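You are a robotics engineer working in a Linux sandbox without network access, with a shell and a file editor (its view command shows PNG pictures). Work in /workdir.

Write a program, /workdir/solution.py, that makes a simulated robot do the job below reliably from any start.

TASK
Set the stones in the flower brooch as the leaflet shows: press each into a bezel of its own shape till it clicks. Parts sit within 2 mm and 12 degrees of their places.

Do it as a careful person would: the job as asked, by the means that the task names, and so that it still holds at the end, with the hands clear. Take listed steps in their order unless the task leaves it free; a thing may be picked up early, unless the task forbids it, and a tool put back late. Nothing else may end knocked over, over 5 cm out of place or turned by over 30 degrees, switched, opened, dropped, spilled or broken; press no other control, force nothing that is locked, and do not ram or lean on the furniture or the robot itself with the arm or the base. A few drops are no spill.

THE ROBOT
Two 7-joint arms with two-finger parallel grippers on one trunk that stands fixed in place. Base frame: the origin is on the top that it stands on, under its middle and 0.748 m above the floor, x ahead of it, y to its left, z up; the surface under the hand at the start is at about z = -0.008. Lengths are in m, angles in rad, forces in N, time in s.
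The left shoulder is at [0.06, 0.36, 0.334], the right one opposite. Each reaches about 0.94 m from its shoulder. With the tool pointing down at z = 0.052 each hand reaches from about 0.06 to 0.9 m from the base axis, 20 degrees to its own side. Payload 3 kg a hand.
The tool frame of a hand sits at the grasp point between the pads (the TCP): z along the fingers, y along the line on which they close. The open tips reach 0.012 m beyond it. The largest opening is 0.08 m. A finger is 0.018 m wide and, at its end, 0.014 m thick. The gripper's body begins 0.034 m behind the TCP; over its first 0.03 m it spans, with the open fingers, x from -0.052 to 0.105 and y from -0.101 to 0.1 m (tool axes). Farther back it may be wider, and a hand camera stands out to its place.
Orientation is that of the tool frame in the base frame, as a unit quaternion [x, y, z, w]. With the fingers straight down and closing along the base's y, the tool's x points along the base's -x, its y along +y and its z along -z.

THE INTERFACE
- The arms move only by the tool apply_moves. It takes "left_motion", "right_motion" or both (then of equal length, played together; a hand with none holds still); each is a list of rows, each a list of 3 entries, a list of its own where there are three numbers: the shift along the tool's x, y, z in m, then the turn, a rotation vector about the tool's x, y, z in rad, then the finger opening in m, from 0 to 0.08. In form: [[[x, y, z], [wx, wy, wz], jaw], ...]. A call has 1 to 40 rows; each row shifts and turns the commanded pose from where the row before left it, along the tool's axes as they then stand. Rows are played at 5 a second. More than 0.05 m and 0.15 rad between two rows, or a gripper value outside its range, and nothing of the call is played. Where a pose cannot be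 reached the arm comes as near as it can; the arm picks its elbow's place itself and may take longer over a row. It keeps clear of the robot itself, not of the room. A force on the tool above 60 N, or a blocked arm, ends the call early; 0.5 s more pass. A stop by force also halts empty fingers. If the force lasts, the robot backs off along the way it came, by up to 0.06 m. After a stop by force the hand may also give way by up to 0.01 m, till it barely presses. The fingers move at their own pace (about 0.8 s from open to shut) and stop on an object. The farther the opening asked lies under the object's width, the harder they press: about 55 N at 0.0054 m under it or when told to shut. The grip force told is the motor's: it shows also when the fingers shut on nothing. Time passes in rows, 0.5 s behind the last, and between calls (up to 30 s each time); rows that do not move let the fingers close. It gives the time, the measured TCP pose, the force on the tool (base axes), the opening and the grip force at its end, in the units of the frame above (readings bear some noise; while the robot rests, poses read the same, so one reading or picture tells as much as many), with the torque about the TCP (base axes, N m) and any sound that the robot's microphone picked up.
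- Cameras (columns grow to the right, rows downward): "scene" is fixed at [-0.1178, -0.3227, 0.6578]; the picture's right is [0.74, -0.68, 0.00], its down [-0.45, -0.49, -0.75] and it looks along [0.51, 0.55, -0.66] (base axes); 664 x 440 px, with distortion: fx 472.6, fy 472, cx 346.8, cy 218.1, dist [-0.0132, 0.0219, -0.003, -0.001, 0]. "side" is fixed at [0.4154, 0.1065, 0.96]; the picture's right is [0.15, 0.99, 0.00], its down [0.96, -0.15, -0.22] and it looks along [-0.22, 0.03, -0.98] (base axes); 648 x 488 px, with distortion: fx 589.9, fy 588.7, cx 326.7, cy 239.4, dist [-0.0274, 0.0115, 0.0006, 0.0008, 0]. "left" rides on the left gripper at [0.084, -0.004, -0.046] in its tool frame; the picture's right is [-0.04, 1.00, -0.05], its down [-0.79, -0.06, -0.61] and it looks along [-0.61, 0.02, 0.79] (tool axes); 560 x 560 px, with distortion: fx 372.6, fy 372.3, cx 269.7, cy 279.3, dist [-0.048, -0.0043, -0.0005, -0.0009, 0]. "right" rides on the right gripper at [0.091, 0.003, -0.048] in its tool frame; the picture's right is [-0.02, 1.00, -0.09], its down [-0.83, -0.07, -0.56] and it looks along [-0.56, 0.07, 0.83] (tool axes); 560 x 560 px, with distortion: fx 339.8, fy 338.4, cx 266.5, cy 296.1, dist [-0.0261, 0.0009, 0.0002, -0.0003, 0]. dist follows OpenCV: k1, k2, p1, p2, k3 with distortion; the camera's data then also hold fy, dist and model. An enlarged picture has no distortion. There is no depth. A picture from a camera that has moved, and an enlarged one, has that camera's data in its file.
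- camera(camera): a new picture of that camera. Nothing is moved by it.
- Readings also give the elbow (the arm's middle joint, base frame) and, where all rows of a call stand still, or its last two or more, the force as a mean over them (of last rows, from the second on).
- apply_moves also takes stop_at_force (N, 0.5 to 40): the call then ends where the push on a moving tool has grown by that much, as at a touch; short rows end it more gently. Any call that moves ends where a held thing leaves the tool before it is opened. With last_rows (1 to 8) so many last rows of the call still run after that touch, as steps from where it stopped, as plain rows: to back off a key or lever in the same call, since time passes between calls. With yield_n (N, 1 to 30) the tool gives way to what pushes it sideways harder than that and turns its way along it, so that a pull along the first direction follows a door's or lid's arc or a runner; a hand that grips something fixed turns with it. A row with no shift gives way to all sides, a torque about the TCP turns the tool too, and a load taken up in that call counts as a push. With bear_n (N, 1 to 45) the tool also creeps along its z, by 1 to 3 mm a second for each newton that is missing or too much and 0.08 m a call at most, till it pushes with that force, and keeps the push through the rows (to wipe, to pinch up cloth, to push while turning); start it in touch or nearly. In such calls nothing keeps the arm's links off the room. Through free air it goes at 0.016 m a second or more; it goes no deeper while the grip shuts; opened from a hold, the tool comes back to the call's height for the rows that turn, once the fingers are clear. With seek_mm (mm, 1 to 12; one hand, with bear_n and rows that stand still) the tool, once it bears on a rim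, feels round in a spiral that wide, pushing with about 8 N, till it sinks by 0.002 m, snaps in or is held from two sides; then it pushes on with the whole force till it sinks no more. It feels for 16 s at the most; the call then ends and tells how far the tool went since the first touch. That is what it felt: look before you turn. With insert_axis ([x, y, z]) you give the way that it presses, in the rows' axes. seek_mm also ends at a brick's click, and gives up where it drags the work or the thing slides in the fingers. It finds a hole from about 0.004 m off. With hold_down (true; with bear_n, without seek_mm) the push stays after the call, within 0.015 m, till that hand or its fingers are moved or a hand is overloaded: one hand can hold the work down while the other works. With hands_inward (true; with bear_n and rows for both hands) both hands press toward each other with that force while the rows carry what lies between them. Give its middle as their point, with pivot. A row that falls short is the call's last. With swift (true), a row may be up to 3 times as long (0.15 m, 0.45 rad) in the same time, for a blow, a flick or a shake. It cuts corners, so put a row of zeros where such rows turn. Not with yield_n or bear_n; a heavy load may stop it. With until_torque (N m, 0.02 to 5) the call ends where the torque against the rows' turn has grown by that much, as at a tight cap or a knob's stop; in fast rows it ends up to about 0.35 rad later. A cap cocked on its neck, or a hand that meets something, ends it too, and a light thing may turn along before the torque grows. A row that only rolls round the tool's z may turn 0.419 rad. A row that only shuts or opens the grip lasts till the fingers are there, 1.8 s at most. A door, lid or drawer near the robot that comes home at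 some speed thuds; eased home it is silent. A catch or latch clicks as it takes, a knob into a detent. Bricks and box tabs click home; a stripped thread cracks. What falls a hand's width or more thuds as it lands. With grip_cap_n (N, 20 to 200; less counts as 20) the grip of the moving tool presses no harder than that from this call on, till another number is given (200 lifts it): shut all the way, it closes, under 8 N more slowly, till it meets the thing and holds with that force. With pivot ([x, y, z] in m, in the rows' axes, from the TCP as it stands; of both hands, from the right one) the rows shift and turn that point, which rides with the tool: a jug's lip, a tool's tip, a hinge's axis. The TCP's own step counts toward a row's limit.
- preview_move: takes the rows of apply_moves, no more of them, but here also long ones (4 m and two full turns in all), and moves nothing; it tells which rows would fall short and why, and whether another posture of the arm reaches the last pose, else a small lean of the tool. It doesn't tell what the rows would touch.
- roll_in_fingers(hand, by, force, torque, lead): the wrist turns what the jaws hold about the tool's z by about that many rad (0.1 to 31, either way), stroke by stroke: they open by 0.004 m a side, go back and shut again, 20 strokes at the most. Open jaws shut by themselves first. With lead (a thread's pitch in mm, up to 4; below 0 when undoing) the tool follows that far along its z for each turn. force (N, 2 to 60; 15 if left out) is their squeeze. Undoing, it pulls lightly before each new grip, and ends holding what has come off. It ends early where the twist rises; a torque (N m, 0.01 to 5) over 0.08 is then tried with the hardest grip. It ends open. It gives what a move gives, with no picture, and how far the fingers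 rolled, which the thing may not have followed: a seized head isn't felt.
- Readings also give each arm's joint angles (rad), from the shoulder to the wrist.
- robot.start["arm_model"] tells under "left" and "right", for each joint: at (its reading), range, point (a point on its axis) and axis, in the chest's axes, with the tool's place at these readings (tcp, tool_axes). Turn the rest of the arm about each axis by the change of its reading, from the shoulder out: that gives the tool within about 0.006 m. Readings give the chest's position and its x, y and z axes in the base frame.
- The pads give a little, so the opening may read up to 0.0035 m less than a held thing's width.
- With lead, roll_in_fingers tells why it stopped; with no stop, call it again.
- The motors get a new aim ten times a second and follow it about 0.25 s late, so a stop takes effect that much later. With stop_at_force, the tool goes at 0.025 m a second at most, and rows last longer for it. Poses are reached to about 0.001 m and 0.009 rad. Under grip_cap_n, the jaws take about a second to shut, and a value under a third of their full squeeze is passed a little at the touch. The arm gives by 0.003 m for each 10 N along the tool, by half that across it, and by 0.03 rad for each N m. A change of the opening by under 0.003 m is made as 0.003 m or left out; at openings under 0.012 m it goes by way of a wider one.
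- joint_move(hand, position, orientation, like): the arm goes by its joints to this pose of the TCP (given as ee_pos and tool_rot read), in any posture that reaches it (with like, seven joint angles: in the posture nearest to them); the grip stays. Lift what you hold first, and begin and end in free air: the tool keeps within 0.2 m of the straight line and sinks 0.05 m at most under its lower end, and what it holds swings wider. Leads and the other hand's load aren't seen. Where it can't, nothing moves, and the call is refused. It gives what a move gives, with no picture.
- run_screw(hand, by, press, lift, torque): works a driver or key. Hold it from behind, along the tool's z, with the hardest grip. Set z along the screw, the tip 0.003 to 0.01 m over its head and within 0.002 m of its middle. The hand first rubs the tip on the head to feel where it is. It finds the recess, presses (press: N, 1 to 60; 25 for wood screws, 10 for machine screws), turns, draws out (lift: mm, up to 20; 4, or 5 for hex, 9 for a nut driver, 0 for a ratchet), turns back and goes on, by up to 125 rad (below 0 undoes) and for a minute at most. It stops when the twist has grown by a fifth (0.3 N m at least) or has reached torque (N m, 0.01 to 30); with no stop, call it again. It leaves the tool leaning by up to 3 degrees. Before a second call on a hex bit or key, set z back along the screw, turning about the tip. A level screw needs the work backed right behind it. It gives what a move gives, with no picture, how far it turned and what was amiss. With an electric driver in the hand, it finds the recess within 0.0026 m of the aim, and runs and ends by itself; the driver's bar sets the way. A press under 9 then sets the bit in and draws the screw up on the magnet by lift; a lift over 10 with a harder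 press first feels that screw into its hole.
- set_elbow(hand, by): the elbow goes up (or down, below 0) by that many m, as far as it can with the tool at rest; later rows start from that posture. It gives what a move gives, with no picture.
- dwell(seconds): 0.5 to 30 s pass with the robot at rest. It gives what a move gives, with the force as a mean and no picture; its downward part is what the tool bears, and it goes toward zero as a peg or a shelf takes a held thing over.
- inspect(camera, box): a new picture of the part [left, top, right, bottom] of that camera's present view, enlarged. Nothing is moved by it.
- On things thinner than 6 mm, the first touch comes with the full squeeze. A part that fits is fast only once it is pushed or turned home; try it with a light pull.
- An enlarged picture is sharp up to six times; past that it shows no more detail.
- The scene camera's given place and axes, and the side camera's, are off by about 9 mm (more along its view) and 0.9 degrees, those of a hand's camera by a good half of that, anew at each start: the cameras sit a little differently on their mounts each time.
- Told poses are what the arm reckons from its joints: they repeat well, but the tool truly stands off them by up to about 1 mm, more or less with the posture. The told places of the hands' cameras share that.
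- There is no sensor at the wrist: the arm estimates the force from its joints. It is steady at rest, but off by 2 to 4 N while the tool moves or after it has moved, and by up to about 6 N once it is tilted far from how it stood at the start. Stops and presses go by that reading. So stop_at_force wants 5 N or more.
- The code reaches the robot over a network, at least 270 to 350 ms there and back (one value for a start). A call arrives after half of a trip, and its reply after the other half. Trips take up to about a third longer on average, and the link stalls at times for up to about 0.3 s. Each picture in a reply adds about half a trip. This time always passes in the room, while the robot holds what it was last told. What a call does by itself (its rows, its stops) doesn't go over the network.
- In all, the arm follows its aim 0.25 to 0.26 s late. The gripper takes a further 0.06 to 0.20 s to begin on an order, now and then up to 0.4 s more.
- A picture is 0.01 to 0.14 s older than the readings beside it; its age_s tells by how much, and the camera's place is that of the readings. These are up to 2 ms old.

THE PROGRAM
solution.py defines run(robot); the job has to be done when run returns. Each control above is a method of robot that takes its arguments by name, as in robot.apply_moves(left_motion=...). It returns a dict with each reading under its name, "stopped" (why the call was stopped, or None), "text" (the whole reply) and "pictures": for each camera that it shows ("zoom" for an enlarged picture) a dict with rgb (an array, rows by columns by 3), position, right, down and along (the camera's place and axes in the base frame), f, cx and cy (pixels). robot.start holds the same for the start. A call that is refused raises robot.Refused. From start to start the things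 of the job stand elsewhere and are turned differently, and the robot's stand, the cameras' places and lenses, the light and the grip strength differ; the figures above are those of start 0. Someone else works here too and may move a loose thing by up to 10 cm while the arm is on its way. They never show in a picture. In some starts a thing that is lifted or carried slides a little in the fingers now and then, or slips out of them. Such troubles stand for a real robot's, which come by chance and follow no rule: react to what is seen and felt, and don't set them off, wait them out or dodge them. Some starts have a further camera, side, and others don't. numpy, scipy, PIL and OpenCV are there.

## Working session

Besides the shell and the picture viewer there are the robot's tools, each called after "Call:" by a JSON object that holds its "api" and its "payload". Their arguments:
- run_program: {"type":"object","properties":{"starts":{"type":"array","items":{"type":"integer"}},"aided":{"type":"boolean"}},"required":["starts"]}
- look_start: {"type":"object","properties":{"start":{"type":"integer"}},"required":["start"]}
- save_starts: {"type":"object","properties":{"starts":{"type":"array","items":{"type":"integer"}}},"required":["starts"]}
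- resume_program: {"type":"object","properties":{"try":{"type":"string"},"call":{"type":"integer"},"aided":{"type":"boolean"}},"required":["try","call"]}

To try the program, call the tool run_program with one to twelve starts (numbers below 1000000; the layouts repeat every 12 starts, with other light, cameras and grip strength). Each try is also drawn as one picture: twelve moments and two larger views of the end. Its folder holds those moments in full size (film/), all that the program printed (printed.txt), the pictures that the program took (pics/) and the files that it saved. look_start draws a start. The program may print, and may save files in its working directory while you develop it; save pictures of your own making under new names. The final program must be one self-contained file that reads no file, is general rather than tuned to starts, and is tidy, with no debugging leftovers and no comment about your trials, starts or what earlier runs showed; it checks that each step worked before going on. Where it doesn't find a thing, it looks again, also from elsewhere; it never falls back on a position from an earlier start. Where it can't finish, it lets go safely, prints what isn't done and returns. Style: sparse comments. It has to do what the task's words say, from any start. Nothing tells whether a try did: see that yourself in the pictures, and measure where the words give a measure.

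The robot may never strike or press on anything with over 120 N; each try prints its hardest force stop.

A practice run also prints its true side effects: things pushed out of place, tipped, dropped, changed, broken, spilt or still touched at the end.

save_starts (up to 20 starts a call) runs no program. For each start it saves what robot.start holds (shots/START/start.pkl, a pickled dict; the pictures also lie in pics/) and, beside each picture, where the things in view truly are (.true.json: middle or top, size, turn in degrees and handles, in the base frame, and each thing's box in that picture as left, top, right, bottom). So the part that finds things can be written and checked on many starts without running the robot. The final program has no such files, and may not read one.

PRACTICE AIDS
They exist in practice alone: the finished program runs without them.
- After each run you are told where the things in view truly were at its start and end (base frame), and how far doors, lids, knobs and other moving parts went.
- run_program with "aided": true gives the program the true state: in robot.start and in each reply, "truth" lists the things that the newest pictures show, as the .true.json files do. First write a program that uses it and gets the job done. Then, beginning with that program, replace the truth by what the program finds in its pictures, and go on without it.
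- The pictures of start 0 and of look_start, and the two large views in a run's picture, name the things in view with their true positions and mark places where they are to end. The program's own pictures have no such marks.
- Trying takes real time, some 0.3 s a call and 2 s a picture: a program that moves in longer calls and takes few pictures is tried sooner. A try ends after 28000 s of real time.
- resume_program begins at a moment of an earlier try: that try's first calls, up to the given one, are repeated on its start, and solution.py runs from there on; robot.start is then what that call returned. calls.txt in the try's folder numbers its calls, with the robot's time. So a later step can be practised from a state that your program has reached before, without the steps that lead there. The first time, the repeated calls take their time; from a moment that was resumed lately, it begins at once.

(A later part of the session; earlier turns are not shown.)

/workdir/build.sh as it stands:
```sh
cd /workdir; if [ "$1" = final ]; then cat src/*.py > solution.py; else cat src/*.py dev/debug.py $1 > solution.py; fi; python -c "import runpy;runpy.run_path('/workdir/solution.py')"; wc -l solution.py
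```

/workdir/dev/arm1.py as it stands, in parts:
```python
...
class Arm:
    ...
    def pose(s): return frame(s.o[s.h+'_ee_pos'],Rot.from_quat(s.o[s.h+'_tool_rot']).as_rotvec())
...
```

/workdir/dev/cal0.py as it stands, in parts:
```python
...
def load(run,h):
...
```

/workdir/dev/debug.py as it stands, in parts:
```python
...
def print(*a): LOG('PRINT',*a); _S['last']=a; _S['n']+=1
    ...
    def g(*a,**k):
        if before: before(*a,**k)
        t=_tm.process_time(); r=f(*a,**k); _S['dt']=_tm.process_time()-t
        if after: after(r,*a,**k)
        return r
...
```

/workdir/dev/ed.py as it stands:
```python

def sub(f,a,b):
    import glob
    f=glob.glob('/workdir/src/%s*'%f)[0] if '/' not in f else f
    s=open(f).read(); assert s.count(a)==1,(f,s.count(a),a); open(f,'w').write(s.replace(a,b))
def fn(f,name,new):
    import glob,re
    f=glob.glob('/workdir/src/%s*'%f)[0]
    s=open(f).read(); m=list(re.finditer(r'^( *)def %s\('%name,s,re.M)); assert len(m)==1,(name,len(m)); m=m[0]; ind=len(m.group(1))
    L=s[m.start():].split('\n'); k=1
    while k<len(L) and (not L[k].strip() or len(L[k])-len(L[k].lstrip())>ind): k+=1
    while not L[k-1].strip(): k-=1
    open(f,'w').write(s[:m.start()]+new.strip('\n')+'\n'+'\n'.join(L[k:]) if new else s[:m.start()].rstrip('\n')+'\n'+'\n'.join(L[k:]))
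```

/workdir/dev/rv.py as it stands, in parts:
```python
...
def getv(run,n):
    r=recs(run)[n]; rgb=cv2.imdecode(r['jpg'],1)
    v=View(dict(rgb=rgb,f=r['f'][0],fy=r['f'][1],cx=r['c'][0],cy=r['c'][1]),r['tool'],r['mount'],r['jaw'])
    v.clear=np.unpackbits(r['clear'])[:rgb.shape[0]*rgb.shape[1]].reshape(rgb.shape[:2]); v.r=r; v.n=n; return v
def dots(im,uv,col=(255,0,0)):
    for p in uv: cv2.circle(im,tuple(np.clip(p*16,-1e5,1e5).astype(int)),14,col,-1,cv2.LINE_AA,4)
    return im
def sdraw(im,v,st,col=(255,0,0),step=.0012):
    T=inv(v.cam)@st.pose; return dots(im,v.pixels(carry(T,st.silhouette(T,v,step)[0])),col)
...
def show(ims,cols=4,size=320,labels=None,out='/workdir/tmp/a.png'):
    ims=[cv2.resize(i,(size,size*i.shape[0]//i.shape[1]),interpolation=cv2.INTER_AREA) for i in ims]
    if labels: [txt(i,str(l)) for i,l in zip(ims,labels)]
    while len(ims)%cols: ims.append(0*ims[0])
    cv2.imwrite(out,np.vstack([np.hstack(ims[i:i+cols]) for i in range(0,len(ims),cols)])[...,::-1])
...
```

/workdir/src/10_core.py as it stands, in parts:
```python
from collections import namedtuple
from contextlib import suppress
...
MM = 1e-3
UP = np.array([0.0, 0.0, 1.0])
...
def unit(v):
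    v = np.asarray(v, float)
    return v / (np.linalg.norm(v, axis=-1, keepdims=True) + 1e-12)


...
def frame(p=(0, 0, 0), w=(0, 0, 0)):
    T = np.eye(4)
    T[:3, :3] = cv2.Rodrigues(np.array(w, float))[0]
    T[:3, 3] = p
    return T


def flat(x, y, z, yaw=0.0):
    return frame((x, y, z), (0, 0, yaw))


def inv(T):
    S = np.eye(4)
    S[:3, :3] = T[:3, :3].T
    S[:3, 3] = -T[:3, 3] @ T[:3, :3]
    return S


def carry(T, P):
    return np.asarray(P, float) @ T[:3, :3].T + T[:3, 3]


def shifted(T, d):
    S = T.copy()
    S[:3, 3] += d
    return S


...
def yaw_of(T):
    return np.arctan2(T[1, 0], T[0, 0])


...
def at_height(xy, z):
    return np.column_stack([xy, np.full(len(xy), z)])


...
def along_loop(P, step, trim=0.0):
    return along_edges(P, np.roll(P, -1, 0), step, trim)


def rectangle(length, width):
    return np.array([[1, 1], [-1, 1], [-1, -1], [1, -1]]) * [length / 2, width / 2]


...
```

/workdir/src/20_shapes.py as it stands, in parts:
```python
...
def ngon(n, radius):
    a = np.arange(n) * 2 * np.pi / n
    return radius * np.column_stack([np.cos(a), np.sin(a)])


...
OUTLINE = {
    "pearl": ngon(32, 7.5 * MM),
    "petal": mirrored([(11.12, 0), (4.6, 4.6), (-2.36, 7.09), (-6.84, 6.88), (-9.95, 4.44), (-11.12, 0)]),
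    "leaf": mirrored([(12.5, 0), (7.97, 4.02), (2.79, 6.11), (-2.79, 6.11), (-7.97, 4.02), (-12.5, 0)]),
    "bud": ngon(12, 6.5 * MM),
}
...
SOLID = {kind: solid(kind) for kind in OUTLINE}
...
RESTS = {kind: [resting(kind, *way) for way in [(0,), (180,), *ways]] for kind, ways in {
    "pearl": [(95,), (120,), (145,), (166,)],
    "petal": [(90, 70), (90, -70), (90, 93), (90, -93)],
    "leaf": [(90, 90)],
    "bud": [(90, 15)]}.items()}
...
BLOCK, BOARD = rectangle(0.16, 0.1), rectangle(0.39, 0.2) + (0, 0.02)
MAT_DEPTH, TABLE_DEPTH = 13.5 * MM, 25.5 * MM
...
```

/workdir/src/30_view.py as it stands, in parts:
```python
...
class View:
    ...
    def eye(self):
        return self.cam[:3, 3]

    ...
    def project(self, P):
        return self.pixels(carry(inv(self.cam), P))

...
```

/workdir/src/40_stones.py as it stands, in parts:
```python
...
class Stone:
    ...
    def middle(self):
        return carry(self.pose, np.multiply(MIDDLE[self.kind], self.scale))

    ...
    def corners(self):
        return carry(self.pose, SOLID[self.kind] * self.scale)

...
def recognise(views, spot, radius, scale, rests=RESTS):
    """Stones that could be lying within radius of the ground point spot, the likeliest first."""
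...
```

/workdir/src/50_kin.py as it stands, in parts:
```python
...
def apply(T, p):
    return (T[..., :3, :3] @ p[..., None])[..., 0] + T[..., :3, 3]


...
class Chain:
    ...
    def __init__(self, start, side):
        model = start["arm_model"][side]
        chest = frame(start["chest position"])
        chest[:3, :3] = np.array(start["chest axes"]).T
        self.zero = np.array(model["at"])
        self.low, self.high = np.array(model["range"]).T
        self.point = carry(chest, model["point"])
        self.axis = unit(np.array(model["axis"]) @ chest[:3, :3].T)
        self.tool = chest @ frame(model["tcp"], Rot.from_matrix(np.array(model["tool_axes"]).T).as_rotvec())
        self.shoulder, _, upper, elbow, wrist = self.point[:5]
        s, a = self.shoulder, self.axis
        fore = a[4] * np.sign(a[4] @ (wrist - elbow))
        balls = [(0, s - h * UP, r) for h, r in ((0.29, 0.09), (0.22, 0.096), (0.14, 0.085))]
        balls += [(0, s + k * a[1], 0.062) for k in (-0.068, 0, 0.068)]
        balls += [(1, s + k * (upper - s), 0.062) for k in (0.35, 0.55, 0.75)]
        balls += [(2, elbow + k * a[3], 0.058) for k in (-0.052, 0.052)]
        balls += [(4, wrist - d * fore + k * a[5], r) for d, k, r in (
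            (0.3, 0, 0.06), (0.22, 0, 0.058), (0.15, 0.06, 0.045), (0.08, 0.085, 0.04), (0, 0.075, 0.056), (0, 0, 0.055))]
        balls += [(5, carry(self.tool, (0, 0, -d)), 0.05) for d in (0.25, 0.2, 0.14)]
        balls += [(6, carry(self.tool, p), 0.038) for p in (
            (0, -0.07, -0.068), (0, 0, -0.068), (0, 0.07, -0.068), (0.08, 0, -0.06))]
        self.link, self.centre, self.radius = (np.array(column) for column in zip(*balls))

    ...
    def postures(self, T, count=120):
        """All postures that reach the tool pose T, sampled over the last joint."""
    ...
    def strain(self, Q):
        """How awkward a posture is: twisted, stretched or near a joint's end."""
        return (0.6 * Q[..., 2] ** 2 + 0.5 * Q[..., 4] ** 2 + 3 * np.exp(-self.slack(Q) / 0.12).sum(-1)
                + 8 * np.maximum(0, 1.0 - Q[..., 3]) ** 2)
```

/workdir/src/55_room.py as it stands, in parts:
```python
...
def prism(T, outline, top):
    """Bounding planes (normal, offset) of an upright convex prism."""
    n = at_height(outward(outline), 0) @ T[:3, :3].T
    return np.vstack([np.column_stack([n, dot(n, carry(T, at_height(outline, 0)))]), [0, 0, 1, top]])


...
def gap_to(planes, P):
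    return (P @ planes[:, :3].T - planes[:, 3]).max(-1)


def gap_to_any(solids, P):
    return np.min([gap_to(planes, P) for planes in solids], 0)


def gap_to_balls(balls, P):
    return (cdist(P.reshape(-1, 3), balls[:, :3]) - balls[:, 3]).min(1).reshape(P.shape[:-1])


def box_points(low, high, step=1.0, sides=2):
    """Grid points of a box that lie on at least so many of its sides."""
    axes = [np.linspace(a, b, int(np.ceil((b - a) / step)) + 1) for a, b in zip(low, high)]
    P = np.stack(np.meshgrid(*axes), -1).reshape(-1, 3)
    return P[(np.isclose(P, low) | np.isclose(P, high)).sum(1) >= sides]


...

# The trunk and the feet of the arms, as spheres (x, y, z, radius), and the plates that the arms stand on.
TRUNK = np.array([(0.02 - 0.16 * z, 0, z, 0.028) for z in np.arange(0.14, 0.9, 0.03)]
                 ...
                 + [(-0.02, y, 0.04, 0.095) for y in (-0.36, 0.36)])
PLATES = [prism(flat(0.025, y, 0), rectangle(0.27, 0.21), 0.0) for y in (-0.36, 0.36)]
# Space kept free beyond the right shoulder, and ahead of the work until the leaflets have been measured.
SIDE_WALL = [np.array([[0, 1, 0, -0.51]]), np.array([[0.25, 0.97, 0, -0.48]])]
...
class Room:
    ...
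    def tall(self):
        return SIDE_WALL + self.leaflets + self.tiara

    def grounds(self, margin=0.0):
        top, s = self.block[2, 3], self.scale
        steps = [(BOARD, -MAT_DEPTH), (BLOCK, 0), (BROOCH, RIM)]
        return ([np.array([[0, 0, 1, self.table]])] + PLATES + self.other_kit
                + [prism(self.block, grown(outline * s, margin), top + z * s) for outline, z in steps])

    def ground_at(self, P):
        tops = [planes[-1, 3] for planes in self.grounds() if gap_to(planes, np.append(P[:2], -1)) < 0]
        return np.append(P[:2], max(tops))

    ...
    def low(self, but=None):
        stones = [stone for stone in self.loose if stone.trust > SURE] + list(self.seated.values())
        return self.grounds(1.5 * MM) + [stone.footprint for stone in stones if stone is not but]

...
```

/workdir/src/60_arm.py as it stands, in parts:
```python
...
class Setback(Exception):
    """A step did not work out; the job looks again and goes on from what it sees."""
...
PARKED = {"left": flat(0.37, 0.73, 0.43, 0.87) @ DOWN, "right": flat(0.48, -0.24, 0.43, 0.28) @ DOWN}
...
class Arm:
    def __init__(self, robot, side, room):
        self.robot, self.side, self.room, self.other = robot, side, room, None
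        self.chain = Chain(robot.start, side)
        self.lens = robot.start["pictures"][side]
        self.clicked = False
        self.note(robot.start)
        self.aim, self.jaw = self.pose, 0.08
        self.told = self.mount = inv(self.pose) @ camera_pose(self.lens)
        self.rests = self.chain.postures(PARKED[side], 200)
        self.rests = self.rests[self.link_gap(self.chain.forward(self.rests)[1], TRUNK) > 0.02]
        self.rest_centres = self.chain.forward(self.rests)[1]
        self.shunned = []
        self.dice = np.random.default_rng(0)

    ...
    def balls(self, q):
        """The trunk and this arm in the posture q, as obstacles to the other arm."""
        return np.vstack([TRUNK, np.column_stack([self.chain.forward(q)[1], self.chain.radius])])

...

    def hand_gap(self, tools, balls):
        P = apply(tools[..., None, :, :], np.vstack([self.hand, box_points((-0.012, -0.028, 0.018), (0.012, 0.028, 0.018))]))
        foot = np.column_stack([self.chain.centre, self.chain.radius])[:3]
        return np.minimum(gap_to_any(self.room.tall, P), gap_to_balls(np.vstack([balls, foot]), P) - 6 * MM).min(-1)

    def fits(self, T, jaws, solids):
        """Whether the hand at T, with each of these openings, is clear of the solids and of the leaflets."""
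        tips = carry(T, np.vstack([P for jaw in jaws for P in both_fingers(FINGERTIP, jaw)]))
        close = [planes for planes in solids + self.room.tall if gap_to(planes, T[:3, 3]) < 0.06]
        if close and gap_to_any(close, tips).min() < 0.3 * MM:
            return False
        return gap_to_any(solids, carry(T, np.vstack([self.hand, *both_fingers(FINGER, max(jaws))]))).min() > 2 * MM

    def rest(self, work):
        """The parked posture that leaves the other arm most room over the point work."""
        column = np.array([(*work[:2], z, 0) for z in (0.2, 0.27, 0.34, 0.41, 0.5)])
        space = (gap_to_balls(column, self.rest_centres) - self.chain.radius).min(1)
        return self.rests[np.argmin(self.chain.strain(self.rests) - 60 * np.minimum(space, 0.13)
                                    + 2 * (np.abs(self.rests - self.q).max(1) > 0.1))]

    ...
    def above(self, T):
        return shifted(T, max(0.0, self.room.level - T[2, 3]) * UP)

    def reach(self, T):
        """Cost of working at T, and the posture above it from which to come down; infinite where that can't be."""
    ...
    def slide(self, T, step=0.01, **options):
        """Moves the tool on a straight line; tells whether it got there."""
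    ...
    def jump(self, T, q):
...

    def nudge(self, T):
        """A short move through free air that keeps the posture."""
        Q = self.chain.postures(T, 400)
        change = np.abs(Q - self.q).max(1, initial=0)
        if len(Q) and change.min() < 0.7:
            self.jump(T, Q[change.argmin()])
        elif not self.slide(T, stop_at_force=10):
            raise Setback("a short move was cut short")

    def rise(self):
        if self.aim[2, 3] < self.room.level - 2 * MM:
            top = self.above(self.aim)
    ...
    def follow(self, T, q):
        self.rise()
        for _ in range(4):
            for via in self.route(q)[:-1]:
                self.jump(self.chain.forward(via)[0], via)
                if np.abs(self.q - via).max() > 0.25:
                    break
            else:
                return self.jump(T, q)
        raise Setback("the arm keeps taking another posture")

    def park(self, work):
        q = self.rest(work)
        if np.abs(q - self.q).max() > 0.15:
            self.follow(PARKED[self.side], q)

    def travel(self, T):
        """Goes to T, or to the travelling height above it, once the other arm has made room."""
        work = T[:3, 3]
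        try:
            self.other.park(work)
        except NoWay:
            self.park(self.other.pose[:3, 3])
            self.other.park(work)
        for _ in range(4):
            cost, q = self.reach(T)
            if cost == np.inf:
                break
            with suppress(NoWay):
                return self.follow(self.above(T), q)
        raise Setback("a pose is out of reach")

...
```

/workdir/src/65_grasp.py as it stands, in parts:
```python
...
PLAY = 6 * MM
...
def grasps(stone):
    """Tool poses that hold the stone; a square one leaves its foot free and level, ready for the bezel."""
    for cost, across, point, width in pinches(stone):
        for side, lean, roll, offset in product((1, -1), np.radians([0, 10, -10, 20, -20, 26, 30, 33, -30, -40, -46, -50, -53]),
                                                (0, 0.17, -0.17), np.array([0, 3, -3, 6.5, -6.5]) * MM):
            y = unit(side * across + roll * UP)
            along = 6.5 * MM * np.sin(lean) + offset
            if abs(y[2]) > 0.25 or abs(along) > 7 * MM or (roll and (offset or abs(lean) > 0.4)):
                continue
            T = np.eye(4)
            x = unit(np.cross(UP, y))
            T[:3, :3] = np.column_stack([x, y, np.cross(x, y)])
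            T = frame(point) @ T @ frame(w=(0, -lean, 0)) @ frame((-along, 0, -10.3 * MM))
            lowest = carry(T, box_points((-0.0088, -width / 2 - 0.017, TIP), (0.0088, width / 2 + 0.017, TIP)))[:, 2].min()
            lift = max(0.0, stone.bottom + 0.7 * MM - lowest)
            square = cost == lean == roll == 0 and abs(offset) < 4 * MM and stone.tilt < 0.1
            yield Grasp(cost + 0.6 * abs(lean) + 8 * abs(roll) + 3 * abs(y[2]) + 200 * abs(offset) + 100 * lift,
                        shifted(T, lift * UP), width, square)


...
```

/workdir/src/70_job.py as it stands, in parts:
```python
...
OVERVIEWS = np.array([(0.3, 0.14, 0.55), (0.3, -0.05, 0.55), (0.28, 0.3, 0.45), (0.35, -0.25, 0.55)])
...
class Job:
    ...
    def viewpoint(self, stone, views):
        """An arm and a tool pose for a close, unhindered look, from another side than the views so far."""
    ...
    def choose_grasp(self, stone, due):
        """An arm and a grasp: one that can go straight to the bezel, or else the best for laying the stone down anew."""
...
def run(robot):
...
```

```bash
cd /workdir && python - <<'E'
exec(open('dev/ed.py').read())
sub('10','from collections import namedtuple','from collections import deque, namedtuple')
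sub('50',"[(0, s - h * UP, r) for h, r in ((0.29, 0.09), (0.22, 0.096), (0.14, 0.085))]","[(0, s - h * UP, 0.08) for h in (0.31, 0.25, 0.19, 0.13)] + [(0, s - (0.08, 0, 0.3), 0.095)]")
sub('50',"""                + 8 * np.maximum(0, 1.0 - Q[..., 3]) ** 2)""","""                + 8 * np.maximum(0, 1.0 - Q[..., 3]) ** 2 + 20 * np.maximum(0, Q[..., 3] - 2.65) * np.abs(Q[..., 2]))""")
sub('50',"twisted, stretched or near","twisted, stretched, folded or near")
s=open('src/55_room.py').read()
a=s.index('# The trunk and the feet'); b=s.index('PLATES =')
s=s[:a]+'''# Points of the hand, each with the distance from an arm's column at which the robot stops it.
KEEP_OFF = np.array([(0, 0.082, -0.054, 0.128), (0, -0.082, -0.054, 0.128), (0, 0, -0.07, 0.16),
                     (0.098, 0, -0.07, 0.119), (0, 0, -0.156, 0.158), (0, 0, -0.028, 0.124)])
# The trunk's pole as spheres (x, y, z, radius), its foot and bracket, and the plates that the arms stand on.
POLE = np.array([(0.025 - 0.19 * z, 0, z, 0.025) for z in np.arange(0.08, 0.9, 0.025)])
TRUNK = [prism(np.eye(4), ngon(16, 0.056), 0.06),
         np.vstack([prism(flat(-0.01, 0, 0), rectangle(0.16, 0.05), 0.106), (0, 0, -1, -0.09)])]
'''+s[b:]
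s=s.replace("return SIDE_WALL + self.leaflets + self.tiara","return TRUNK + SIDE_WALL + self.leaflets + self.tiara")
open('src/55_room.py','w').write(s)
s=open('src/60_arm.py').read().replace('TRUNK','POLE').replace('"""The trunk and this arm','"""The pole and this arm'); open('src/60_arm.py','w').write(s)
sub('60',"self.shunned = []","self.shunned = deque(maxlen=20)")
fn('60','hand_gap','''
    def hand_gap(self, tools, balls):
        tools = tools[..., None, :, :]
        P = apply(tools, np.vstack([self.hand, box_points((-0.01, -0.028, 0.015), (0.01, 0.028, 0.015))]))
        keep = apply(tools, KEEP_OFF[:, :3])
        x, y, _ = np.abs(self.chain.shoulder)
        columns = np.hypot(keep[..., 0] - x, np.abs(keep[..., 1]) - y) - KEEP_OFF[:, 3] + 4 * MM
        return np.min([gap.min(-1) for gap in (gap_to_any(self.room.tall, P), gap_to_balls(balls, P) - 6 * MM, columns)], 0)
''')
fn('60','nudge','''
    def nudge(self, T):
        """A short move through free air that keeps the posture."""
        Q = self.chain.postures(T, 400)
        change = np.abs(Q - self.q).max(1, initial=0)
        if len(Q) and change.min() < 0.7:
            with suppress(NoWay):
                return self.jump(T, Q[change.argmin()])
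        if not self.slide(T, stop_at_force=10):
            raise Setback("a short move was cut short")
''')
fn('60','park','''
    def park(self, work):
        q = self.rest(work)
        while np.abs(q - self.q).max() > 0.15:
            try:
                return self.follow(PARKED[self.side], q)
            except NoWay:
                if self.aim[2, 3] > 0.35 or not self.slide(shifted(self.aim, 0.1 * UP), stop_at_force=10):
                    raise
''')
sub('60',"""        for _ in range(4):
            cost, q = self.reach(T)
            if cost == np.inf:
                break
            with suppress(NoWay):
                return self.follow(self.above(T), q)
""","""        for attempt in range(5):
            with suppress(NoWay):
                if attempt == 2:
                    self.park(OVERVIEWS[0])
                cost, q = self.reach(T)
                if cost == np.inf:
                    break
                return self.follow(self.above(T), q)
""")
sub('60',"self.park(OVERVIEWS[0])","self.park(self.other.pose[:3, 3])")
fn('65','pinches','''
def contacts(P, d):
    """Where jaws that close along d meet the points P: middle, width, skew, and whether they meet two faces."""
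    span = P @ d
    a, b = P[span > span.max() - 0.3 * MM], P[span < span.min() + 0.3 * MM]
    skew = np.arccos(min(1, unit(a.mean(0) - b.mean(0)) @ d))
    return (a.mean(0) + b.mean(0)) / 2, np.ptp(span), skew, min(len(a), len(b)) > 1 and skew < 0.1


def pinches(stone):
    """Ways to close the fingers on a stone: cost, direction, the point between the contacts, width and skew."""
    R = stone.pose[:3, :3]
    girdle = carry(stone.pose, at_height(OUTLINE[stone.kind] * stone.scale, (4.0 + 1.55 * np.cos(stone.tilt)) * MM))
    on_side = np.sin(stone.tilt) > 0.2
    half_turn = at_height(ngon(24, 1), 0)[:12]
    for d in carry(flat(0, 0, 0, on_side * np.arctan2(R[2, 0], -R[2, 1])), half_turn) @ R.T:
        point, width, skew, faces = contacts(girdle, d)
        yield 0.0 if faces else 0.3 + 5 * skew + 2 * (skew > 0.3), d, point, width, skew
    depth = SOLID[stone.kind][:, 2].max() * stone.scale
    yield 0.5, R[:, 2], carry(stone.pose, (0, 0, depth / 2)), depth, 0.0
    for d in half_turn if on_side else ():
        point, width, skew, _ = contacts(at_height(stone.corners[:, :2], stone.middle[2]), d)
        yield 3 + 5 * skew, d, point, width, skew
''')
sub('65',"""    for cost, across, point, width in pinches(stone):
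""","""    for cost, across, point, width, skew in pinches(stone):
        stagger = width / 2 * np.tan(skew)
""")
sub('65',"if abs(y[2]) > 0.25 or abs(along) > 7 * MM or (roll","if abs(y[2]) > 0.25 or max(abs(along), abs(offset) + stagger) > 7 * MM or (roll")
sub('65',"frame((-along, 0, -10.3 * MM))","frame((-along, 0, 0.6 * stagger * abs(np.sin(lean)) - 10.3 * MM))")
E
sh build.sh
cat > dev/hz.py <<'E'
import sys; sys.path.insert(0,'/workdir/dev')
from rv import *
class FR:
    Refused=RuntimeError
def mkjob(run):
    n=int(run.split('start')[1]); r=FR(); r.start=pickle.load(open('/workdir/shots/%d/start.pkl'%(n%12),'rb'))
    j=Job(r); v,j.right.mount,j.left.mount=pickle.load(open('/workdir/runs/%s/room.pkl'%run,'rb')); vars(j.room).update(v)
    for a in j.arms: a.q=a.rest(OVERVIEWS[0]); a.pose=a.aim=PARKED[a.side]
    return j
def mkstone(j,kind,x,y,yaw,rest=0):
    s=j.room.scale; R=RESTS[kind][rest]
    return Stone(kind,flat(*j.room.ground_at(np.array([x,y])*1e-3),np.radians(yaw))@shifted(R,R[:3,3]*(s-1)),s)
def gs(g): T=g.tool; return '%s yaw%.0f lean%.0f roll%.0f w%.1f c%.1f %s'%((T[:3,3]*1e3).round(1),np.degrees(np.arctan2(-T[0,1],T[1,1])),-np.degrees(np.arcsin(T[2,0])),np.degrees(np.arcsin(T[2,1])),g.width*1e3,g.cost,g.square)
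E
cat > tmp/t.py <<'E'
exec(open('dev/hz.py').read())
j=mkjob('018_start2')
for k in('petal','leaf'):
    print([(round(p[0],1),round(p[3]*1e3,1),round(p[4],2)) for p in pinches(mkstone(j,k,100,200,0))])
for x,y,yaw in[(70,53,-15),(196,340,137),(186,337,-166),(186,337,60),(17,148,0),(30,75,20),(85,0,90)]:
    t=time.time(); a,g=j.choose_grasp(mkstone(j,'petal',x,y,yaw),True); print(x,y,g and (a.side,gs(g)),round(time.time()-t,1))
E
python tmp/t.py | sed 's/np.float64//g'
```

```text
1618 solution.py
[((0.3), (21.9), (0.0)), ((1.1), (21.2), (0.16)), ((3.9), (20.1), (0.32)), ((5.2), (17.8), (0.58)), ((1.6), (15.4), (0.26)), ((0.5), (14.4), (0.05)), (0.0, (14.0), (0.0)), ((0.5), (14.4), (0.05)), ((1.6), (15.4), (0.26)), ((5.2), (17.8), (0.58)), ((3.9), (20.1), (0.32)), ((1.1), (21.2), (0.16)), (0.5, (10.1), 0.0)]
[((0.3), (24.6), (0.0)), ((1.6), (23.8), (0.26)), ((4.9), (21.3), (0.52)), ((6.2), (17.4), (0.79)), ((5.2), (14.7), (0.58)), ((1.1), (13.0), (0.17)), (0.0, (12.0), (0.0)), ((1.1), (13.0), (0.17)), ((5.2), (14.7), (0.58)), ((6.2), (17.4), (0.79)), ((4.9), (21.3), (0.52)), ((1.6), (23.8), (0.26)), (0.5, (10.1), 0.0)]
70 53 ('right', '[71.7 55.  11.3] yaw-105 lean30 roll0 w21.9 c0.6 False') 0.7
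196 340 ('right', '[199.5 336.7  11.2] yaw137 lean20 roll0 w14.0 c0.2 False') 0.5
186 337 ('right', '[191.5 338.4  11.3] yaw-166 lean30 roll0 w14.0 c0.3 False') 0.9
186 337 ('right', '[190.3 337.4  10.6] yaw180 lean26 roll0 w20.1 c4.2 False') 1.7
17 148 ('left', '[  8.9 149.4  11. ] yaw165 lean-53 roll0 w14.4 c1.1 False') 3.0
30 75 ('right', '[31.  77.6 10.8] yaw-130 lean30 roll0 w15.4 c1.9 False') 0.7
85 0 ('right', '[89.2  1.2 11.3] yaw-0 lean-46 roll0 w21.9 c0.8 False') 0.8
```

```bash
cd /workdir && cat > dev/cover.py <<'E'
exec(open('/workdir/dev/hz.py').read())
run=sys.argv[1]; j=mkjob(run); room=j.room; rng=np.random.default_rng(0); rest=int(sys.argv[2]) if len(sys.argv)>2 else 0
for x in range(540,-70,-30):
    line=''
    for y in range(660,-310,-30):
        st=mkstone(j,'petal',x,y,rng.uniform(0,360),rest); P=st.middle
        if gap_to_any(room.tall+room.other_kit,P-.012*UP)<.012 or np.hypot(P[0]-.06,abs(P[1])-.36)<.09 or (P[0]<.06 and abs(abs(P[1])-.36)<.1): line+='#'; continue
        try:
            a,T=j.viewpoint(st,[]); v=FR(); v.eye=(T@a.mount)[:3,3]; j.viewpoint(st,[v])
        except Setback: line+='V'; continue
        a,g=j.choose_grasp(st,True)
        line+='G' if not g else ('.r' if a is j.right else ',l')[not g.square]
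    print('%4d'%x,line,flush=True)
E
OMP_NUM_THREADS=1 nohup python dev/cover.py 018_start2 > tmp/cover2.txt 2>&1 &
```

```text
(no output)
```

Call:
{"api": "run_program", "payload": {"starts": [11,18,5,7,3,10], "aided": true}}

```text
start 11: the program ran to its end; ended at 756 s after 394 calls; force stops 0; side effects: none; picture: runs/019_start11/film.png
truly, at the start (base frame, m): blue petal stone middle [0.303, -0.044, 0.015], turned -75.0 degrees; blue petal stone middle [0.07, 0.053, 0.002], turned -15.0 degrees; blue petal stone middle [0.367, -0.06, 0.015], turned 85.0 degrees; blue petal stone middle [0.284, 0.241, 0.015], turned 29.0 degrees; blue petal stone middle [0.111, 0.194, 0.002], turned -90.0 degrees; green leaf stone middle [0.229, -0.11, 0.015], turned 178.0 degrees; green leaf stone middle [0.338, 0.11, 0.015], turned 50.0 degrees; pink bud stone middle [0.345, 0.083, 0.015], turned 87.0 degrees; pink bud stone middle [0.218, 0.222, 0.015], turned -105.0 degrees; brooch pearl middle [0.305, 0.319, 0.004], turned -160.0 degrees; pink tiara crystal middle [0.405, -0.166, 0.012], turned -32.0 degrees; green tiara crystal middle [0.42, -0.211, 0.012], turned -52.0 degrees; leaflet middle [0.682, -0.258, 0.129], turned -77.0 degrees; leaflet middle [0.525, 0.229, 0.129], turned -87.0 degrees; round tiara pearl middle [0.378, -0.226, 0.013], turned -72.0 degrees; round tiara pearl middle [0.323, -0.196, 0.013], turned -72.0 degrees
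truly, at the end (base frame, m): blue petal stone middle [0.232, 0.13, 0.032], turned -78.0 degrees; blue petal stone middle [0.261, 0.117, 0.032], turned -149.0 degrees; blue petal stone middle [0.258, 0.085, 0.032], turned 138.0 degrees; blue petal stone middle [0.21, 0.106, 0.032], turned -5.0 degrees; blue petal stone middle [0.111, 0.194, 0.002], turned -90.0 degrees; green leaf stone middle [0.229, -0.11, 0.015], turned 178.0 degrees; green leaf stone middle [0.338, 0.11, 0.015], turned 50.0 degrees; pink bud stone middle [0.345, 0.083, 0.015], turned 87.0 degrees; pink bud stone middle [0.219, 0.223, 0.015], turned -105.0 degrees; brooch pearl middle [0.238, 0.103, 0.034], turned -63.0 degrees; leaflet middle [0.682, -0.258, 0.129], turned -77.0 degrees; purple cloth middle [0.292, 0.721, 0.019], its own corners [[0.28, 0.73, -0.003], [0.276, 0.62, 0.008], [0.261, 0.67, 0.052], [0.337, 0.849, -0.003]], 26% lying open; green tiara crystal middle [0.42, -0.211, 0.012], turned -52.0 degrees; round tiara pearl middle [0.378, -0.226, 0.013], turned -72.0 degrees; pink tiara crystal middle [0.405, -0.166, 0.012], turned -32.0 degrees; green tiara crystal middle [0.332, -0.24, 0.012], turned -32.0 degrees
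('not set: petal, leaf, leaf, bud, bud',) prints 31 views 131 cpu 148

start 18: the program ran to its end; ended at 724 s after 462 calls; force stops 0; side effects: none; picture: runs/019_start18/film.png
truly, at the start (base frame, m): blue petal stone middle [0.491, 0.199, -0.002], turned -37.0 degrees; blue petal stone middle [0.196, 0.34, -0.002], turned 137.0 degrees; blue petal stone middle [0.25, 0.181, 0.009], turned -164.0 degrees; blue petal stone middle [0.429, 0.366, 0.009], turned -143.0 degrees; blue petal stone middle [0.479, 0.125, -0.002], turned -8.0 degrees; green leaf stone middle [0.493, 0.244, -0.002], turned -9.0 degrees; green leaf stone middle [0.362, 0.164, 0.009], turned 44.0 degrees; pink bud stone middle [0.178, 0.2, -0.002], turned 160.0 degrees; pink bud stone middle [0.088, 0.153, -0.002], turned 80.0 degrees; brooch pearl middle [0.488, 0.295, -0.001], turned -37.0 degrees; leaflet middle [0.653, 0.286, 0.128], turned -96.0 degrees; leaflet middle [0.636, -0.202, 0.128], turned -90.0 degrees; pink tiara crystal middle [0.335, -0.008, 0.009], turned -43.0 degrees; green tiara crystal middle [0.341, -0.057, 0.009], turned -63.0 degrees; brooch frame middle [0.319, 0.265, 0.018], turned -92.0 degrees; black project board middle [0.338, 0.265, 0.005], turned -92.0 degrees
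truly, at the end (base frame, m): blue petal stone middle [0.297, 0.299, 0.025], turned -21.0 degrees; blue petal stone middle [0.344, 0.296, 0.025], turned -165.0 degrees; blue petal stone middle [0.321, 0.315, 0.025], turned -93.0 degrees; blue petal stone middle [0.333, 0.269, 0.025], turned 123.0 degrees; blue petal stone middle [0.304, 0.271, 0.025], turned 51.0 degrees; green leaf stone middle [0.3, 0.237, 0.025], turned 37.0 degrees; green leaf stone middle [0.334, 0.235, 0.025], turned -44.0 degrees; pink bud stone middle [0.303, 0.212, 0.025], turned 147.0 degrees; pink bud stone middle [0.329, 0.21, 0.025], turned 28.0 degrees; brooch pearl middle [0.32, 0.29, 0.027], turned -62.0 degrees; leaflet middle [0.636, -0.202, 0.128], turned -90.0 degrees; large blue tiara crystal middle [0.376, -0.295, 0.01], turned -23.0 degrees
('all stones are set',) prints 4 views 127 cpu 70

start 5: the program ran to its end; ended at 831 s after 516 calls; force stops 0; side effects: none; picture: runs/019_start5/film.png
truly, at the start (base frame, m): blue petal stone middle [0.49, 0.156, 0.005], turned -98.0 degrees; blue petal stone middle [0.279, 0.549, 0.005], turned -173.0 degrees; blue petal stone middle [0.446, 0.057, 0.005], turned -116.0 degrees; blue petal stone middle [0.23, 0.426, 0.005], turned 123.0 degrees; blue petal stone middle [0.319, 0.087, 0.005], turned 140.0 degrees; green leaf stone middle [0.165, 0.237, 0.005], turned 45.0 degrees; green leaf stone middle [0.483, 0.429, 0.017], turned -163.0 degrees; pink bud stone middle [0.22, 0.283, 0.005], turned 169.0 degrees; pink bud stone middle [0.256, 0.385, 0.005], turned 168.0 degrees; brooch pearl middle [0.385, 0.378, 0.018], turned -59.0 degrees; leaflet middle [0.596, -0.207, 0.135], turned -103.0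 degrees; pink tiara crystal middle [0.376, 0.025, 0.017], turned -63.0 degrees; green tiara crystal middle [0.365, -0.024, 0.017], turned -83.0 degrees; round tiara pearl middle [0.32, -0.014, 0.018], turned -103.0 degrees; brooch frame middle [0.347, 0.292, 0.025], turned -103.0 degrees; leaflet middle [0.675, 0.282, 0.135], turned -107.0 degrees
truly, at the end (base frame, m): blue petal stone middle [0.358, 0.338, 0.032], turned -103.0 degrees; blue petal stone middle [0.334, 0.299, 0.032], turned 39.0 degrees; blue petal stone middle [0.332, 0.328, 0.032], turned -32.0 degrees; blue petal stone middle [0.377, 0.317, 0.032], turned -176.0 degrees; blue petal stone middle [0.362, 0.292, 0.032], turned 112.0 degrees; green leaf stone middle [0.324, 0.267, 0.032], turned -154.0 degrees; green leaf stone middle [0.357, 0.259, 0.032], turned 126.0 degrees; pink bud stone middle [0.322, 0.243, 0.032], turned 166.0 degrees; pink bud stone middle [0.347, 0.237, 0.032], turned 137.0 degrees; brooch pearl middle [0.353, 0.315, 0.033], turned -77.0 degrees; leaflet middle [0.596, -0.207, 0.135], turned -103.0 degrees
('all stones are set',) prints 3 views 145 cpu 83

start 7: the program ran to its end; ended at 576 s after 364 calls; force stops 0; side effects: none; picture: runs/019_start7/film.png
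truly, at the start (base frame, m): blue petal stone middle [0.096, 0.111, 0.002], turned -175.0 degrees; blue petal stone middle [0.017, 0.148, 0.002], turned 80.0 degrees; blue petal stone middle [0.354, 0.056, 0.014], turned -157.0 degrees; blue petal stone middle [0.291, 0.275, 0.002], turned -6.0 degrees; blue petal stone middle [0.11, 0.157, 0.002], turned -89.0 degrees; green leaf stone middle [0.387, 0.016, 0.014], turned 9.0 degrees; green leaf stone middle [0.368, 0.14, 0.014], turned 85.0 degrees; pink bud stone middle [0.462, 0.231, 0.002], turned -4.0 degrees; pink bud stone middle [0.357, -0.068, 0.014], turned -82.0 degrees; brooch pearl middle [0.151, 0.125, 0.003], turned 140.0 degrees; leaflet middle [0.631, -0.336, 0.129], turned -89.0 degrees; leaflet middle [0.611, 0.101, 0.129], turned -86.0 degrees; pink tiara crystal middle [0.446, -0.233, 0.014], turned -70.0 degrees; green tiara crystal middle [0.429, -0.28, 0.014], turned -90.0 degrees; purple cloth middle [0.453, 0.703, 0.02], its own corners [[0.444, 0.714, -0.002], [0.417, 0.608, 0.009], [0.413, 0.66, 0.053], [0.525, 0.818, -0.002]], 26% lying open; round tiara pearl middle [0.386, -0.264, 0.015], turned -110.0 degrees
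truly, at the end (base frame, m): blue petal stone middle [0.291, 0.075, 0.029], turned 125.0 degrees; blue petal stone middle [0.263, 0.075, 0.029], turned 53.0 degrees; blue petal stone middle [0.301, 0.102, 0.029], turned -162.0 degrees; blue petal stone middle [0.255, 0.102, 0.029], turned -18.0 degrees; blue petal stone middle [0.278, 0.118, 0.029], turned -91.0 degrees; green leaf stone middle [0.26, 0.043, 0.029], turned 39.0 degrees; green leaf stone middle [0.294, 0.042, 0.029], turned 139.0 degrees; pink bud stone middle [0.264, 0.019, 0.029], turned 120.0 degrees; pink bud stone middle [0.289, 0.018, 0.029], turned -61.0 degrees; brooch pearl middle [0.278, 0.095, 0.03], turned 111.0 degrees; leaflet middle [0.631, -0.336, 0.129], turned -89.0 degrees; pink tiara crystal middle [0.446, -0.233, 0.014], turned -70.0 degrees; purple cloth middle [0.453, 0.703, 0.02], its own corners [[0.444, 0.714, -0.002], [0.417, 0.608, 0.009], [0.413, 0.66, 0.053], [0.525, 0.818, -0.002]], 26% lying open; green tiara crystal middle [0.429, -0.28, 0.014], turned -90.0 degrees; round tiara pearl middle [0.386, -0.264, 0.015], turned -110.0 degrees; round tiara pearl middle [0.36, -0.206, 0.015], turned -110.0 degrees
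('all stones are set',) prints 2 views 95 cpu 57

start 3: the program ran to its end; ended at 594 s after 389 calls; force stops 0; side effects: none; picture: runs/019_start3/film.png
truly, at the start (base frame, m): blue petal stone middle [0.208, -0.054, 0.015], turned -48.0 degrees; blue petal stone middle [0.206, 0.219, 0.002], turned -53.0 degrees; blue petal stone middle [0.423, 0.212, 0.015], turned -19.0 degrees; blue petal stone middle [0.295, -0.075, 0.015], turned -161.0 degrees; blue petal stone middle [0.115, 0.099, 0.002], turned 146.0 degrees; green leaf stone middle [0.342, -0.092, 0.015], turned 109.0 degrees; green leaf stone middle [0.086, 0.146, 0.002], turned 140.0 degrees; pink bud stone middle [0.397, 0.229, 0.015], turned 141.0 degrees; pink bud stone middle [0.437, 0.057, 0.002], turned -27.0 degrees; brooch pearl middle [0.2, 0.139, 0.004], turned -48.0 degrees; leaflet middle [0.572, 0.078, 0.132], turned -93.0 degrees; leaflet middle [0.603, -0.365, 0.132], turned -94.0 degrees; purple cloth middle [0.519, 0.686, 0.02], its own corners [[0.511, 0.697, -0.003], [0.474, 0.594, 0.009], [0.474, 0.646, 0.053], [0.6, 0.794, -0.003]], 26% lying open; pink tiara crystal middle [0.387, -0.185, 0.013], turned -54.0 degrees
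truly, at the end (base frame, m): blue petal stone middle [0.267, 0.114, 0.032], turned -22.0 degrees; blue petal stone middle [0.294, 0.129, 0.032], turned -95.0 degrees; blue petal stone middle [0.274, 0.084, 0.032], turned 49.0 degrees; blue petal stone middle [0.317, 0.109, 0.032], turned -167.0 degrees; blue petal stone middle [0.305, 0.081, 0.032], turned 121.0 degrees; green leaf stone middle [0.304, 0.045, 0.032], turned 134.0 degrees; green leaf stone middle [0.268, 0.048, 0.032], turned 35.0 degrees; pink bud stone middle [0.297, 0.02, 0.032], turned 175.0 degrees; pink bud stone middle [0.271, 0.022, 0.032], turned 115.0 degrees; brooch pearl middle [0.291, 0.104, 0.033], turned -50.0 degrees; leaflet middle [0.603, -0.365, 0.132], turned -94.0 degrees; green tiara crystal middle [0.384, -0.232, 0.013], turned -74.0 degrees; pink tiara crystal middle [0.387, -0.185, 0.013], turned -54.0 degrees; purple cloth middle [0.519, 0.686, 0.02], its own corners [[0.511, 0.697, -0.003], [0.474, 0.594, 0.009], [0.474, 0.646, 0.053], [0.6, 0.794, -0.003]], 26% lying open; round tiara pearl middle [0.34, -0.23, 0.014], turned -94.0 degrees
('all stones are set',) prints 2 views 105 cpu 59

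start 10: the program ran to its end; ended at 744 s after 488 calls; force stops 0; side effects: none; picture: runs/019_start10/film.png
truly, at the start (base frame, m): blue petal stone middle [0.28, 0.397, 0.01], turned 148.0 degrees; blue petal stone middle [0.392, 0.561, -0.002], turned -68.0 degrees; blue petal stone middle [0.344, 0.147, 0.01], turned -32.0 degrees; blue petal stone middle [0.459, 0.334, 0.01], turned 103.0 degrees; blue petal stone middle [0.263, 0.235, 0.01], turned 91.0 degrees; green leaf stone middle [0.405, 0.471, 0.01], turned 75.0 degrees; green leaf stone middle [0.182, 0.158, -0.002], turned 109.0 degrees; pink bud stone middle [0.381, 0.395, 0.01], turned 159.0 degrees; pink bud stone middle [0.484, 0.188, -0.002], turned 3.0 degrees; brooch pearl middle [0.273, 0.334, 0.011], turned -177.0 degrees; leaflet middle [0.569, -0.153, 0.129], turned -108.0 degrees; brooch frame middle [0.338, 0.306, 0.018], turned -104.0 degrees; black project board middle [0.357, 0.303, 0.006], turned -104.0 degrees; pink tiara crystal middle [0.376, 0.051, 0.01], turned -62.0 degrees; green tiara crystal middle [0.366, 0.002, 0.01], turned -82.0 degrees; round tiara pearl middle [0.321, 0.011, 0.011], turned -102.0 degrees
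truly, at the end (base frame, m): blue petal stone middle [0.323, 0.342, 0.026], turned -31.0 degrees; blue petal stone middle [0.368, 0.332, 0.026], turned -176.0 degrees; blue petal stone middle [0.325, 0.313, 0.026], turned 41.0 degrees; blue petal stone middle [0.353, 0.307, 0.026], turned 113.0 degrees; blue petal stone middle [0.349, 0.353, 0.026], turned -102.0 degrees; green leaf stone middle [0.348, 0.274, 0.026], turned 127.0 degrees; green leaf stone middle [0.315, 0.281, 0.026], turned 27.0 degrees; pink bud stone middle [0.314, 0.257, 0.026], turned 77.0 degrees; pink bud stone middle [0.338, 0.251, 0.026], turned 17.0 degrees; brooch pearl middle [0.343, 0.329, 0.027], turned 169.0 degrees; leaflet middle [0.569, -0.153, 0.129], turned -108.0 degrees; large blue tiara crystal middle [0.318, -0.236, 0.011], turned -42.0 degrees
('all stones are set',) prints 6 views 200 cpu 104
```

```bash
cd /workdir; sh dev/sm 019; cat tmp/cover2.txt; sh dev/lg 019_start11 | tail -6; grep -h PUSH runs/019_start3/log.txt | tr -s ' ' | cut -c60-200 | head -5
```

```text
== 10 refused 2 relays 2 pushfail 0 surveys 3 stops 0: 1 all stones are set; 5 petal: no stone lies where one was expected;
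== 11 refused 0 relays 2 pushfail 0 surveys 1 stops 0: 1 not set: petal, leaf, leaf, bud, bud; 30 petal: the stone can't be taken where it lies;
== 18 refused 5 relays 4 pushfail 0 surveys 2 stops 1: 1 all stones are set; 1 leaf: no stone lies where one was expected; 1 pearl: the stone has shifted in the fingers; 1 petal: a pose is out of reach;
== 3 refused 0 relays 3 pushfail 0 surveys 1 stops 1: 1 all stones are set; 1 bud: no bezel is in reach;
== 5 refused 3 relays 6 pushfail 0 surveys 2 stops 0: 1 all stones are set; 1 petal: no stone lies where one was expected; 1 petal: the stone is no longer under the hand;
== 7 refused 0 relays 2 pushfail 0 surveys 1 stops 0: 1 all stones are set; 1 petal: a pose is out of reach;
 540 ,,,,,,lll##############rG######GG
 510 ,,,,,,,ll###Grrrrrrr.rr.rrrrrrGGr
 480 ,,,,,,,,,,r,..r..r.rr.rr...rrrrrr
 450 ,,,,,,,,,,r..r.r.........rrrr####
 420 ,,,,,,,,,,,.rrrrrrGGGG....#######
 390 ,,,,,,,,,,................#######
 360 ,,,,,,,,,,......rrr.r....r#######
 330 ,,,,,,,,,......rrrrr.r...r#######
 300 ,,,,,,,,rr.r...rr....r...rr######
 270 ,,,,,,rrrrrr....r...rr...rr######
 240 ,,,,llrrrrrrrr.rGGG.r.....,###lGG
 210 ,,,llllrrrrrrr.GGrGrGGrrrr,,rlllG
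 180 ,,,llllllrGGrr...........,,,,,llG
 150 ,,llllllGGGGGrrr.....rrr.,,,r,llG
 120 ,,lllllG#####Grr....rrrrr,r,.rlG#
  90 ,,llllGG#####GGrr.r.rrrrr,r,rrlG#
  60 ,,llllGG######Glrrrrr###lll,rll##
  30 ,,llllG#######Gllrrr#####lllrrG##
   0 ,,lllll#######llllrr#####llllrr##
 -30 ,,lllll#######llrlrl#####l,,rrr##
 -60 ,,lllll#######llr.rrr###lrl,..r##
 737 PRINT petal: the stone can't be taken where it lies
 749 rec v[129, 130] petal [111.3 194.5 3.9] yaw-90 tilt89 q0.74 / bud t0 0.30 leaf t0 0.29 | TRUE [111. 194. 2.] -90.0 90
 749 EXAMINED petal [111.3 194.5 3.9] yaw-90 tilt89 q0.74
 749 GRASP None cpu1.2
 749 PRINT petal: the stone can't be taken where it lies
 756 PRINT not set: petal, leaf, leaf, bud, bud
 [0 0 0][0.7 0.9 1.8]! [-1 -1 10][0.7 0.8 1.6] [-1 0 17][0.4 0.5 0.5] snap [0 1 3][0.2 0.1 0.5]
 [-1 0 0][0.1 0.4 1.6]! [-1 -2 11][-0. 0.2 1.4] [ 1 0 15][ 0.1 -0.2 0.4] snap [-1 0 0][-0.1 -0.4 0.5]
] [-1 1 0][0.6 0.1 1.6]! [-1 2 10][ 0.4 -0.1 1.3] [ 0 -1 15][ 0.5 -0.3 0.4] snap [0 0 0][ 0.5 -0.4 0.4]
] [0 0 0][0.3 0.7 2.1]! [ 0 1 11][0.1 0.5 1.8] [-1 0 16][-0. -0.1 0.9] snap [ 0 1 -1][-0.6 -0.9 1. ]
 [-1 0 1][ 0.1 -0. 2.1]! [ 0 2 11][ 0.1 -0.1 1.8] [-1 0 16][-0.2 -0.8 0.7] snap [0 1 0][-0.4 -1.1 0.8]
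```

```bash
cd /workdir && cat > tmp/t.py <<'E'
exec(open('dev/hz.py').read())
run='019_start11'; j=mkjob(run); room=j.room
vs=[getv(run,129),getv(run,130)]
st=recognise(vs,room.ground_at(np.array([.111,.194])),.017,room.scale)[0]
print(st.middle*1e3,st.pose,st.bottom,room.table,'in block',carry(inv(room.block),st.middle)/room.scale*1e3, yaw_of(room.block), 'gap',gap_to(room.grounds()[-3],st.corners-.02*UP).min())
ims=[]
for v in vs:
    im=sdraw(v.rgb.copy(),v,st); dots(im,v.project(carry(room.block,along_loop(at_height(BOARD,-MAT_DEPTH),.002)[0]*room.scale)),(0,255,0)); ims.append(im)
show(ims,2,420)
print([(round(float(p[0]),1),p[1].round(2),round(float(p[3])*1e3,1)) for p in pinches(st) if abs(p[1][2])<.4 and p[4]<.7])
sol=room.low()
G=list(grasps(st)); print(len(G),sum(j.right.fits(g.tool,(g.width,g.width+PLAY),sol) for g in G))
E
python tmp/t.py
```

```text
[111.27 194.44   3.92] [[-0.01  0.01 -1.    0.12]
 [-0.94 -0.33  0.    0.19]
 [-0.33  0.94  0.01  0.  ]
 [ 0.    0.    0.    1.  ]] -0.00298571504246641 -0.003596819151425377 in block [-130.52  -95.62  -18.58] -1.34935387287307 gap 0.009874723939511915
[(0.9, array([0., 1., 0.]), 23.2), (4.2, array([ 0.  ,  0.97, -0.26]), 21.6), (0.7, array([-0.01, -0.97, -0.26]), 24.1), (0.5, array([-1.  ,  0.  ,  0.01]), 11.2), (3.0, array([1., 0., 0.]), 11.3), (6.4, array([0.97, 0.26, 0.  ]), 15.0), (5.3, array([0.71, 0.71, 0.  ]), 21.7), (4.0, array([0.5 , 0.87, 0.  ]), 23.8), (3.3, array([0.26, 0.97, 0.  ]), 24.3), (3.0, array([0., 1., 0.]), 23.2), (3.2, array([-0.26,  0.97,  0.  ]), 24.3), (4.1, array([-0.5 ,  0.87,  0.  ]), 23.7), (5.0, array([-0.71,  0.71,  0.  ]), 21.7), (5.8, array([-0.87,  0.5 ,  0.  ]), 18.8)]
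1036 153
```

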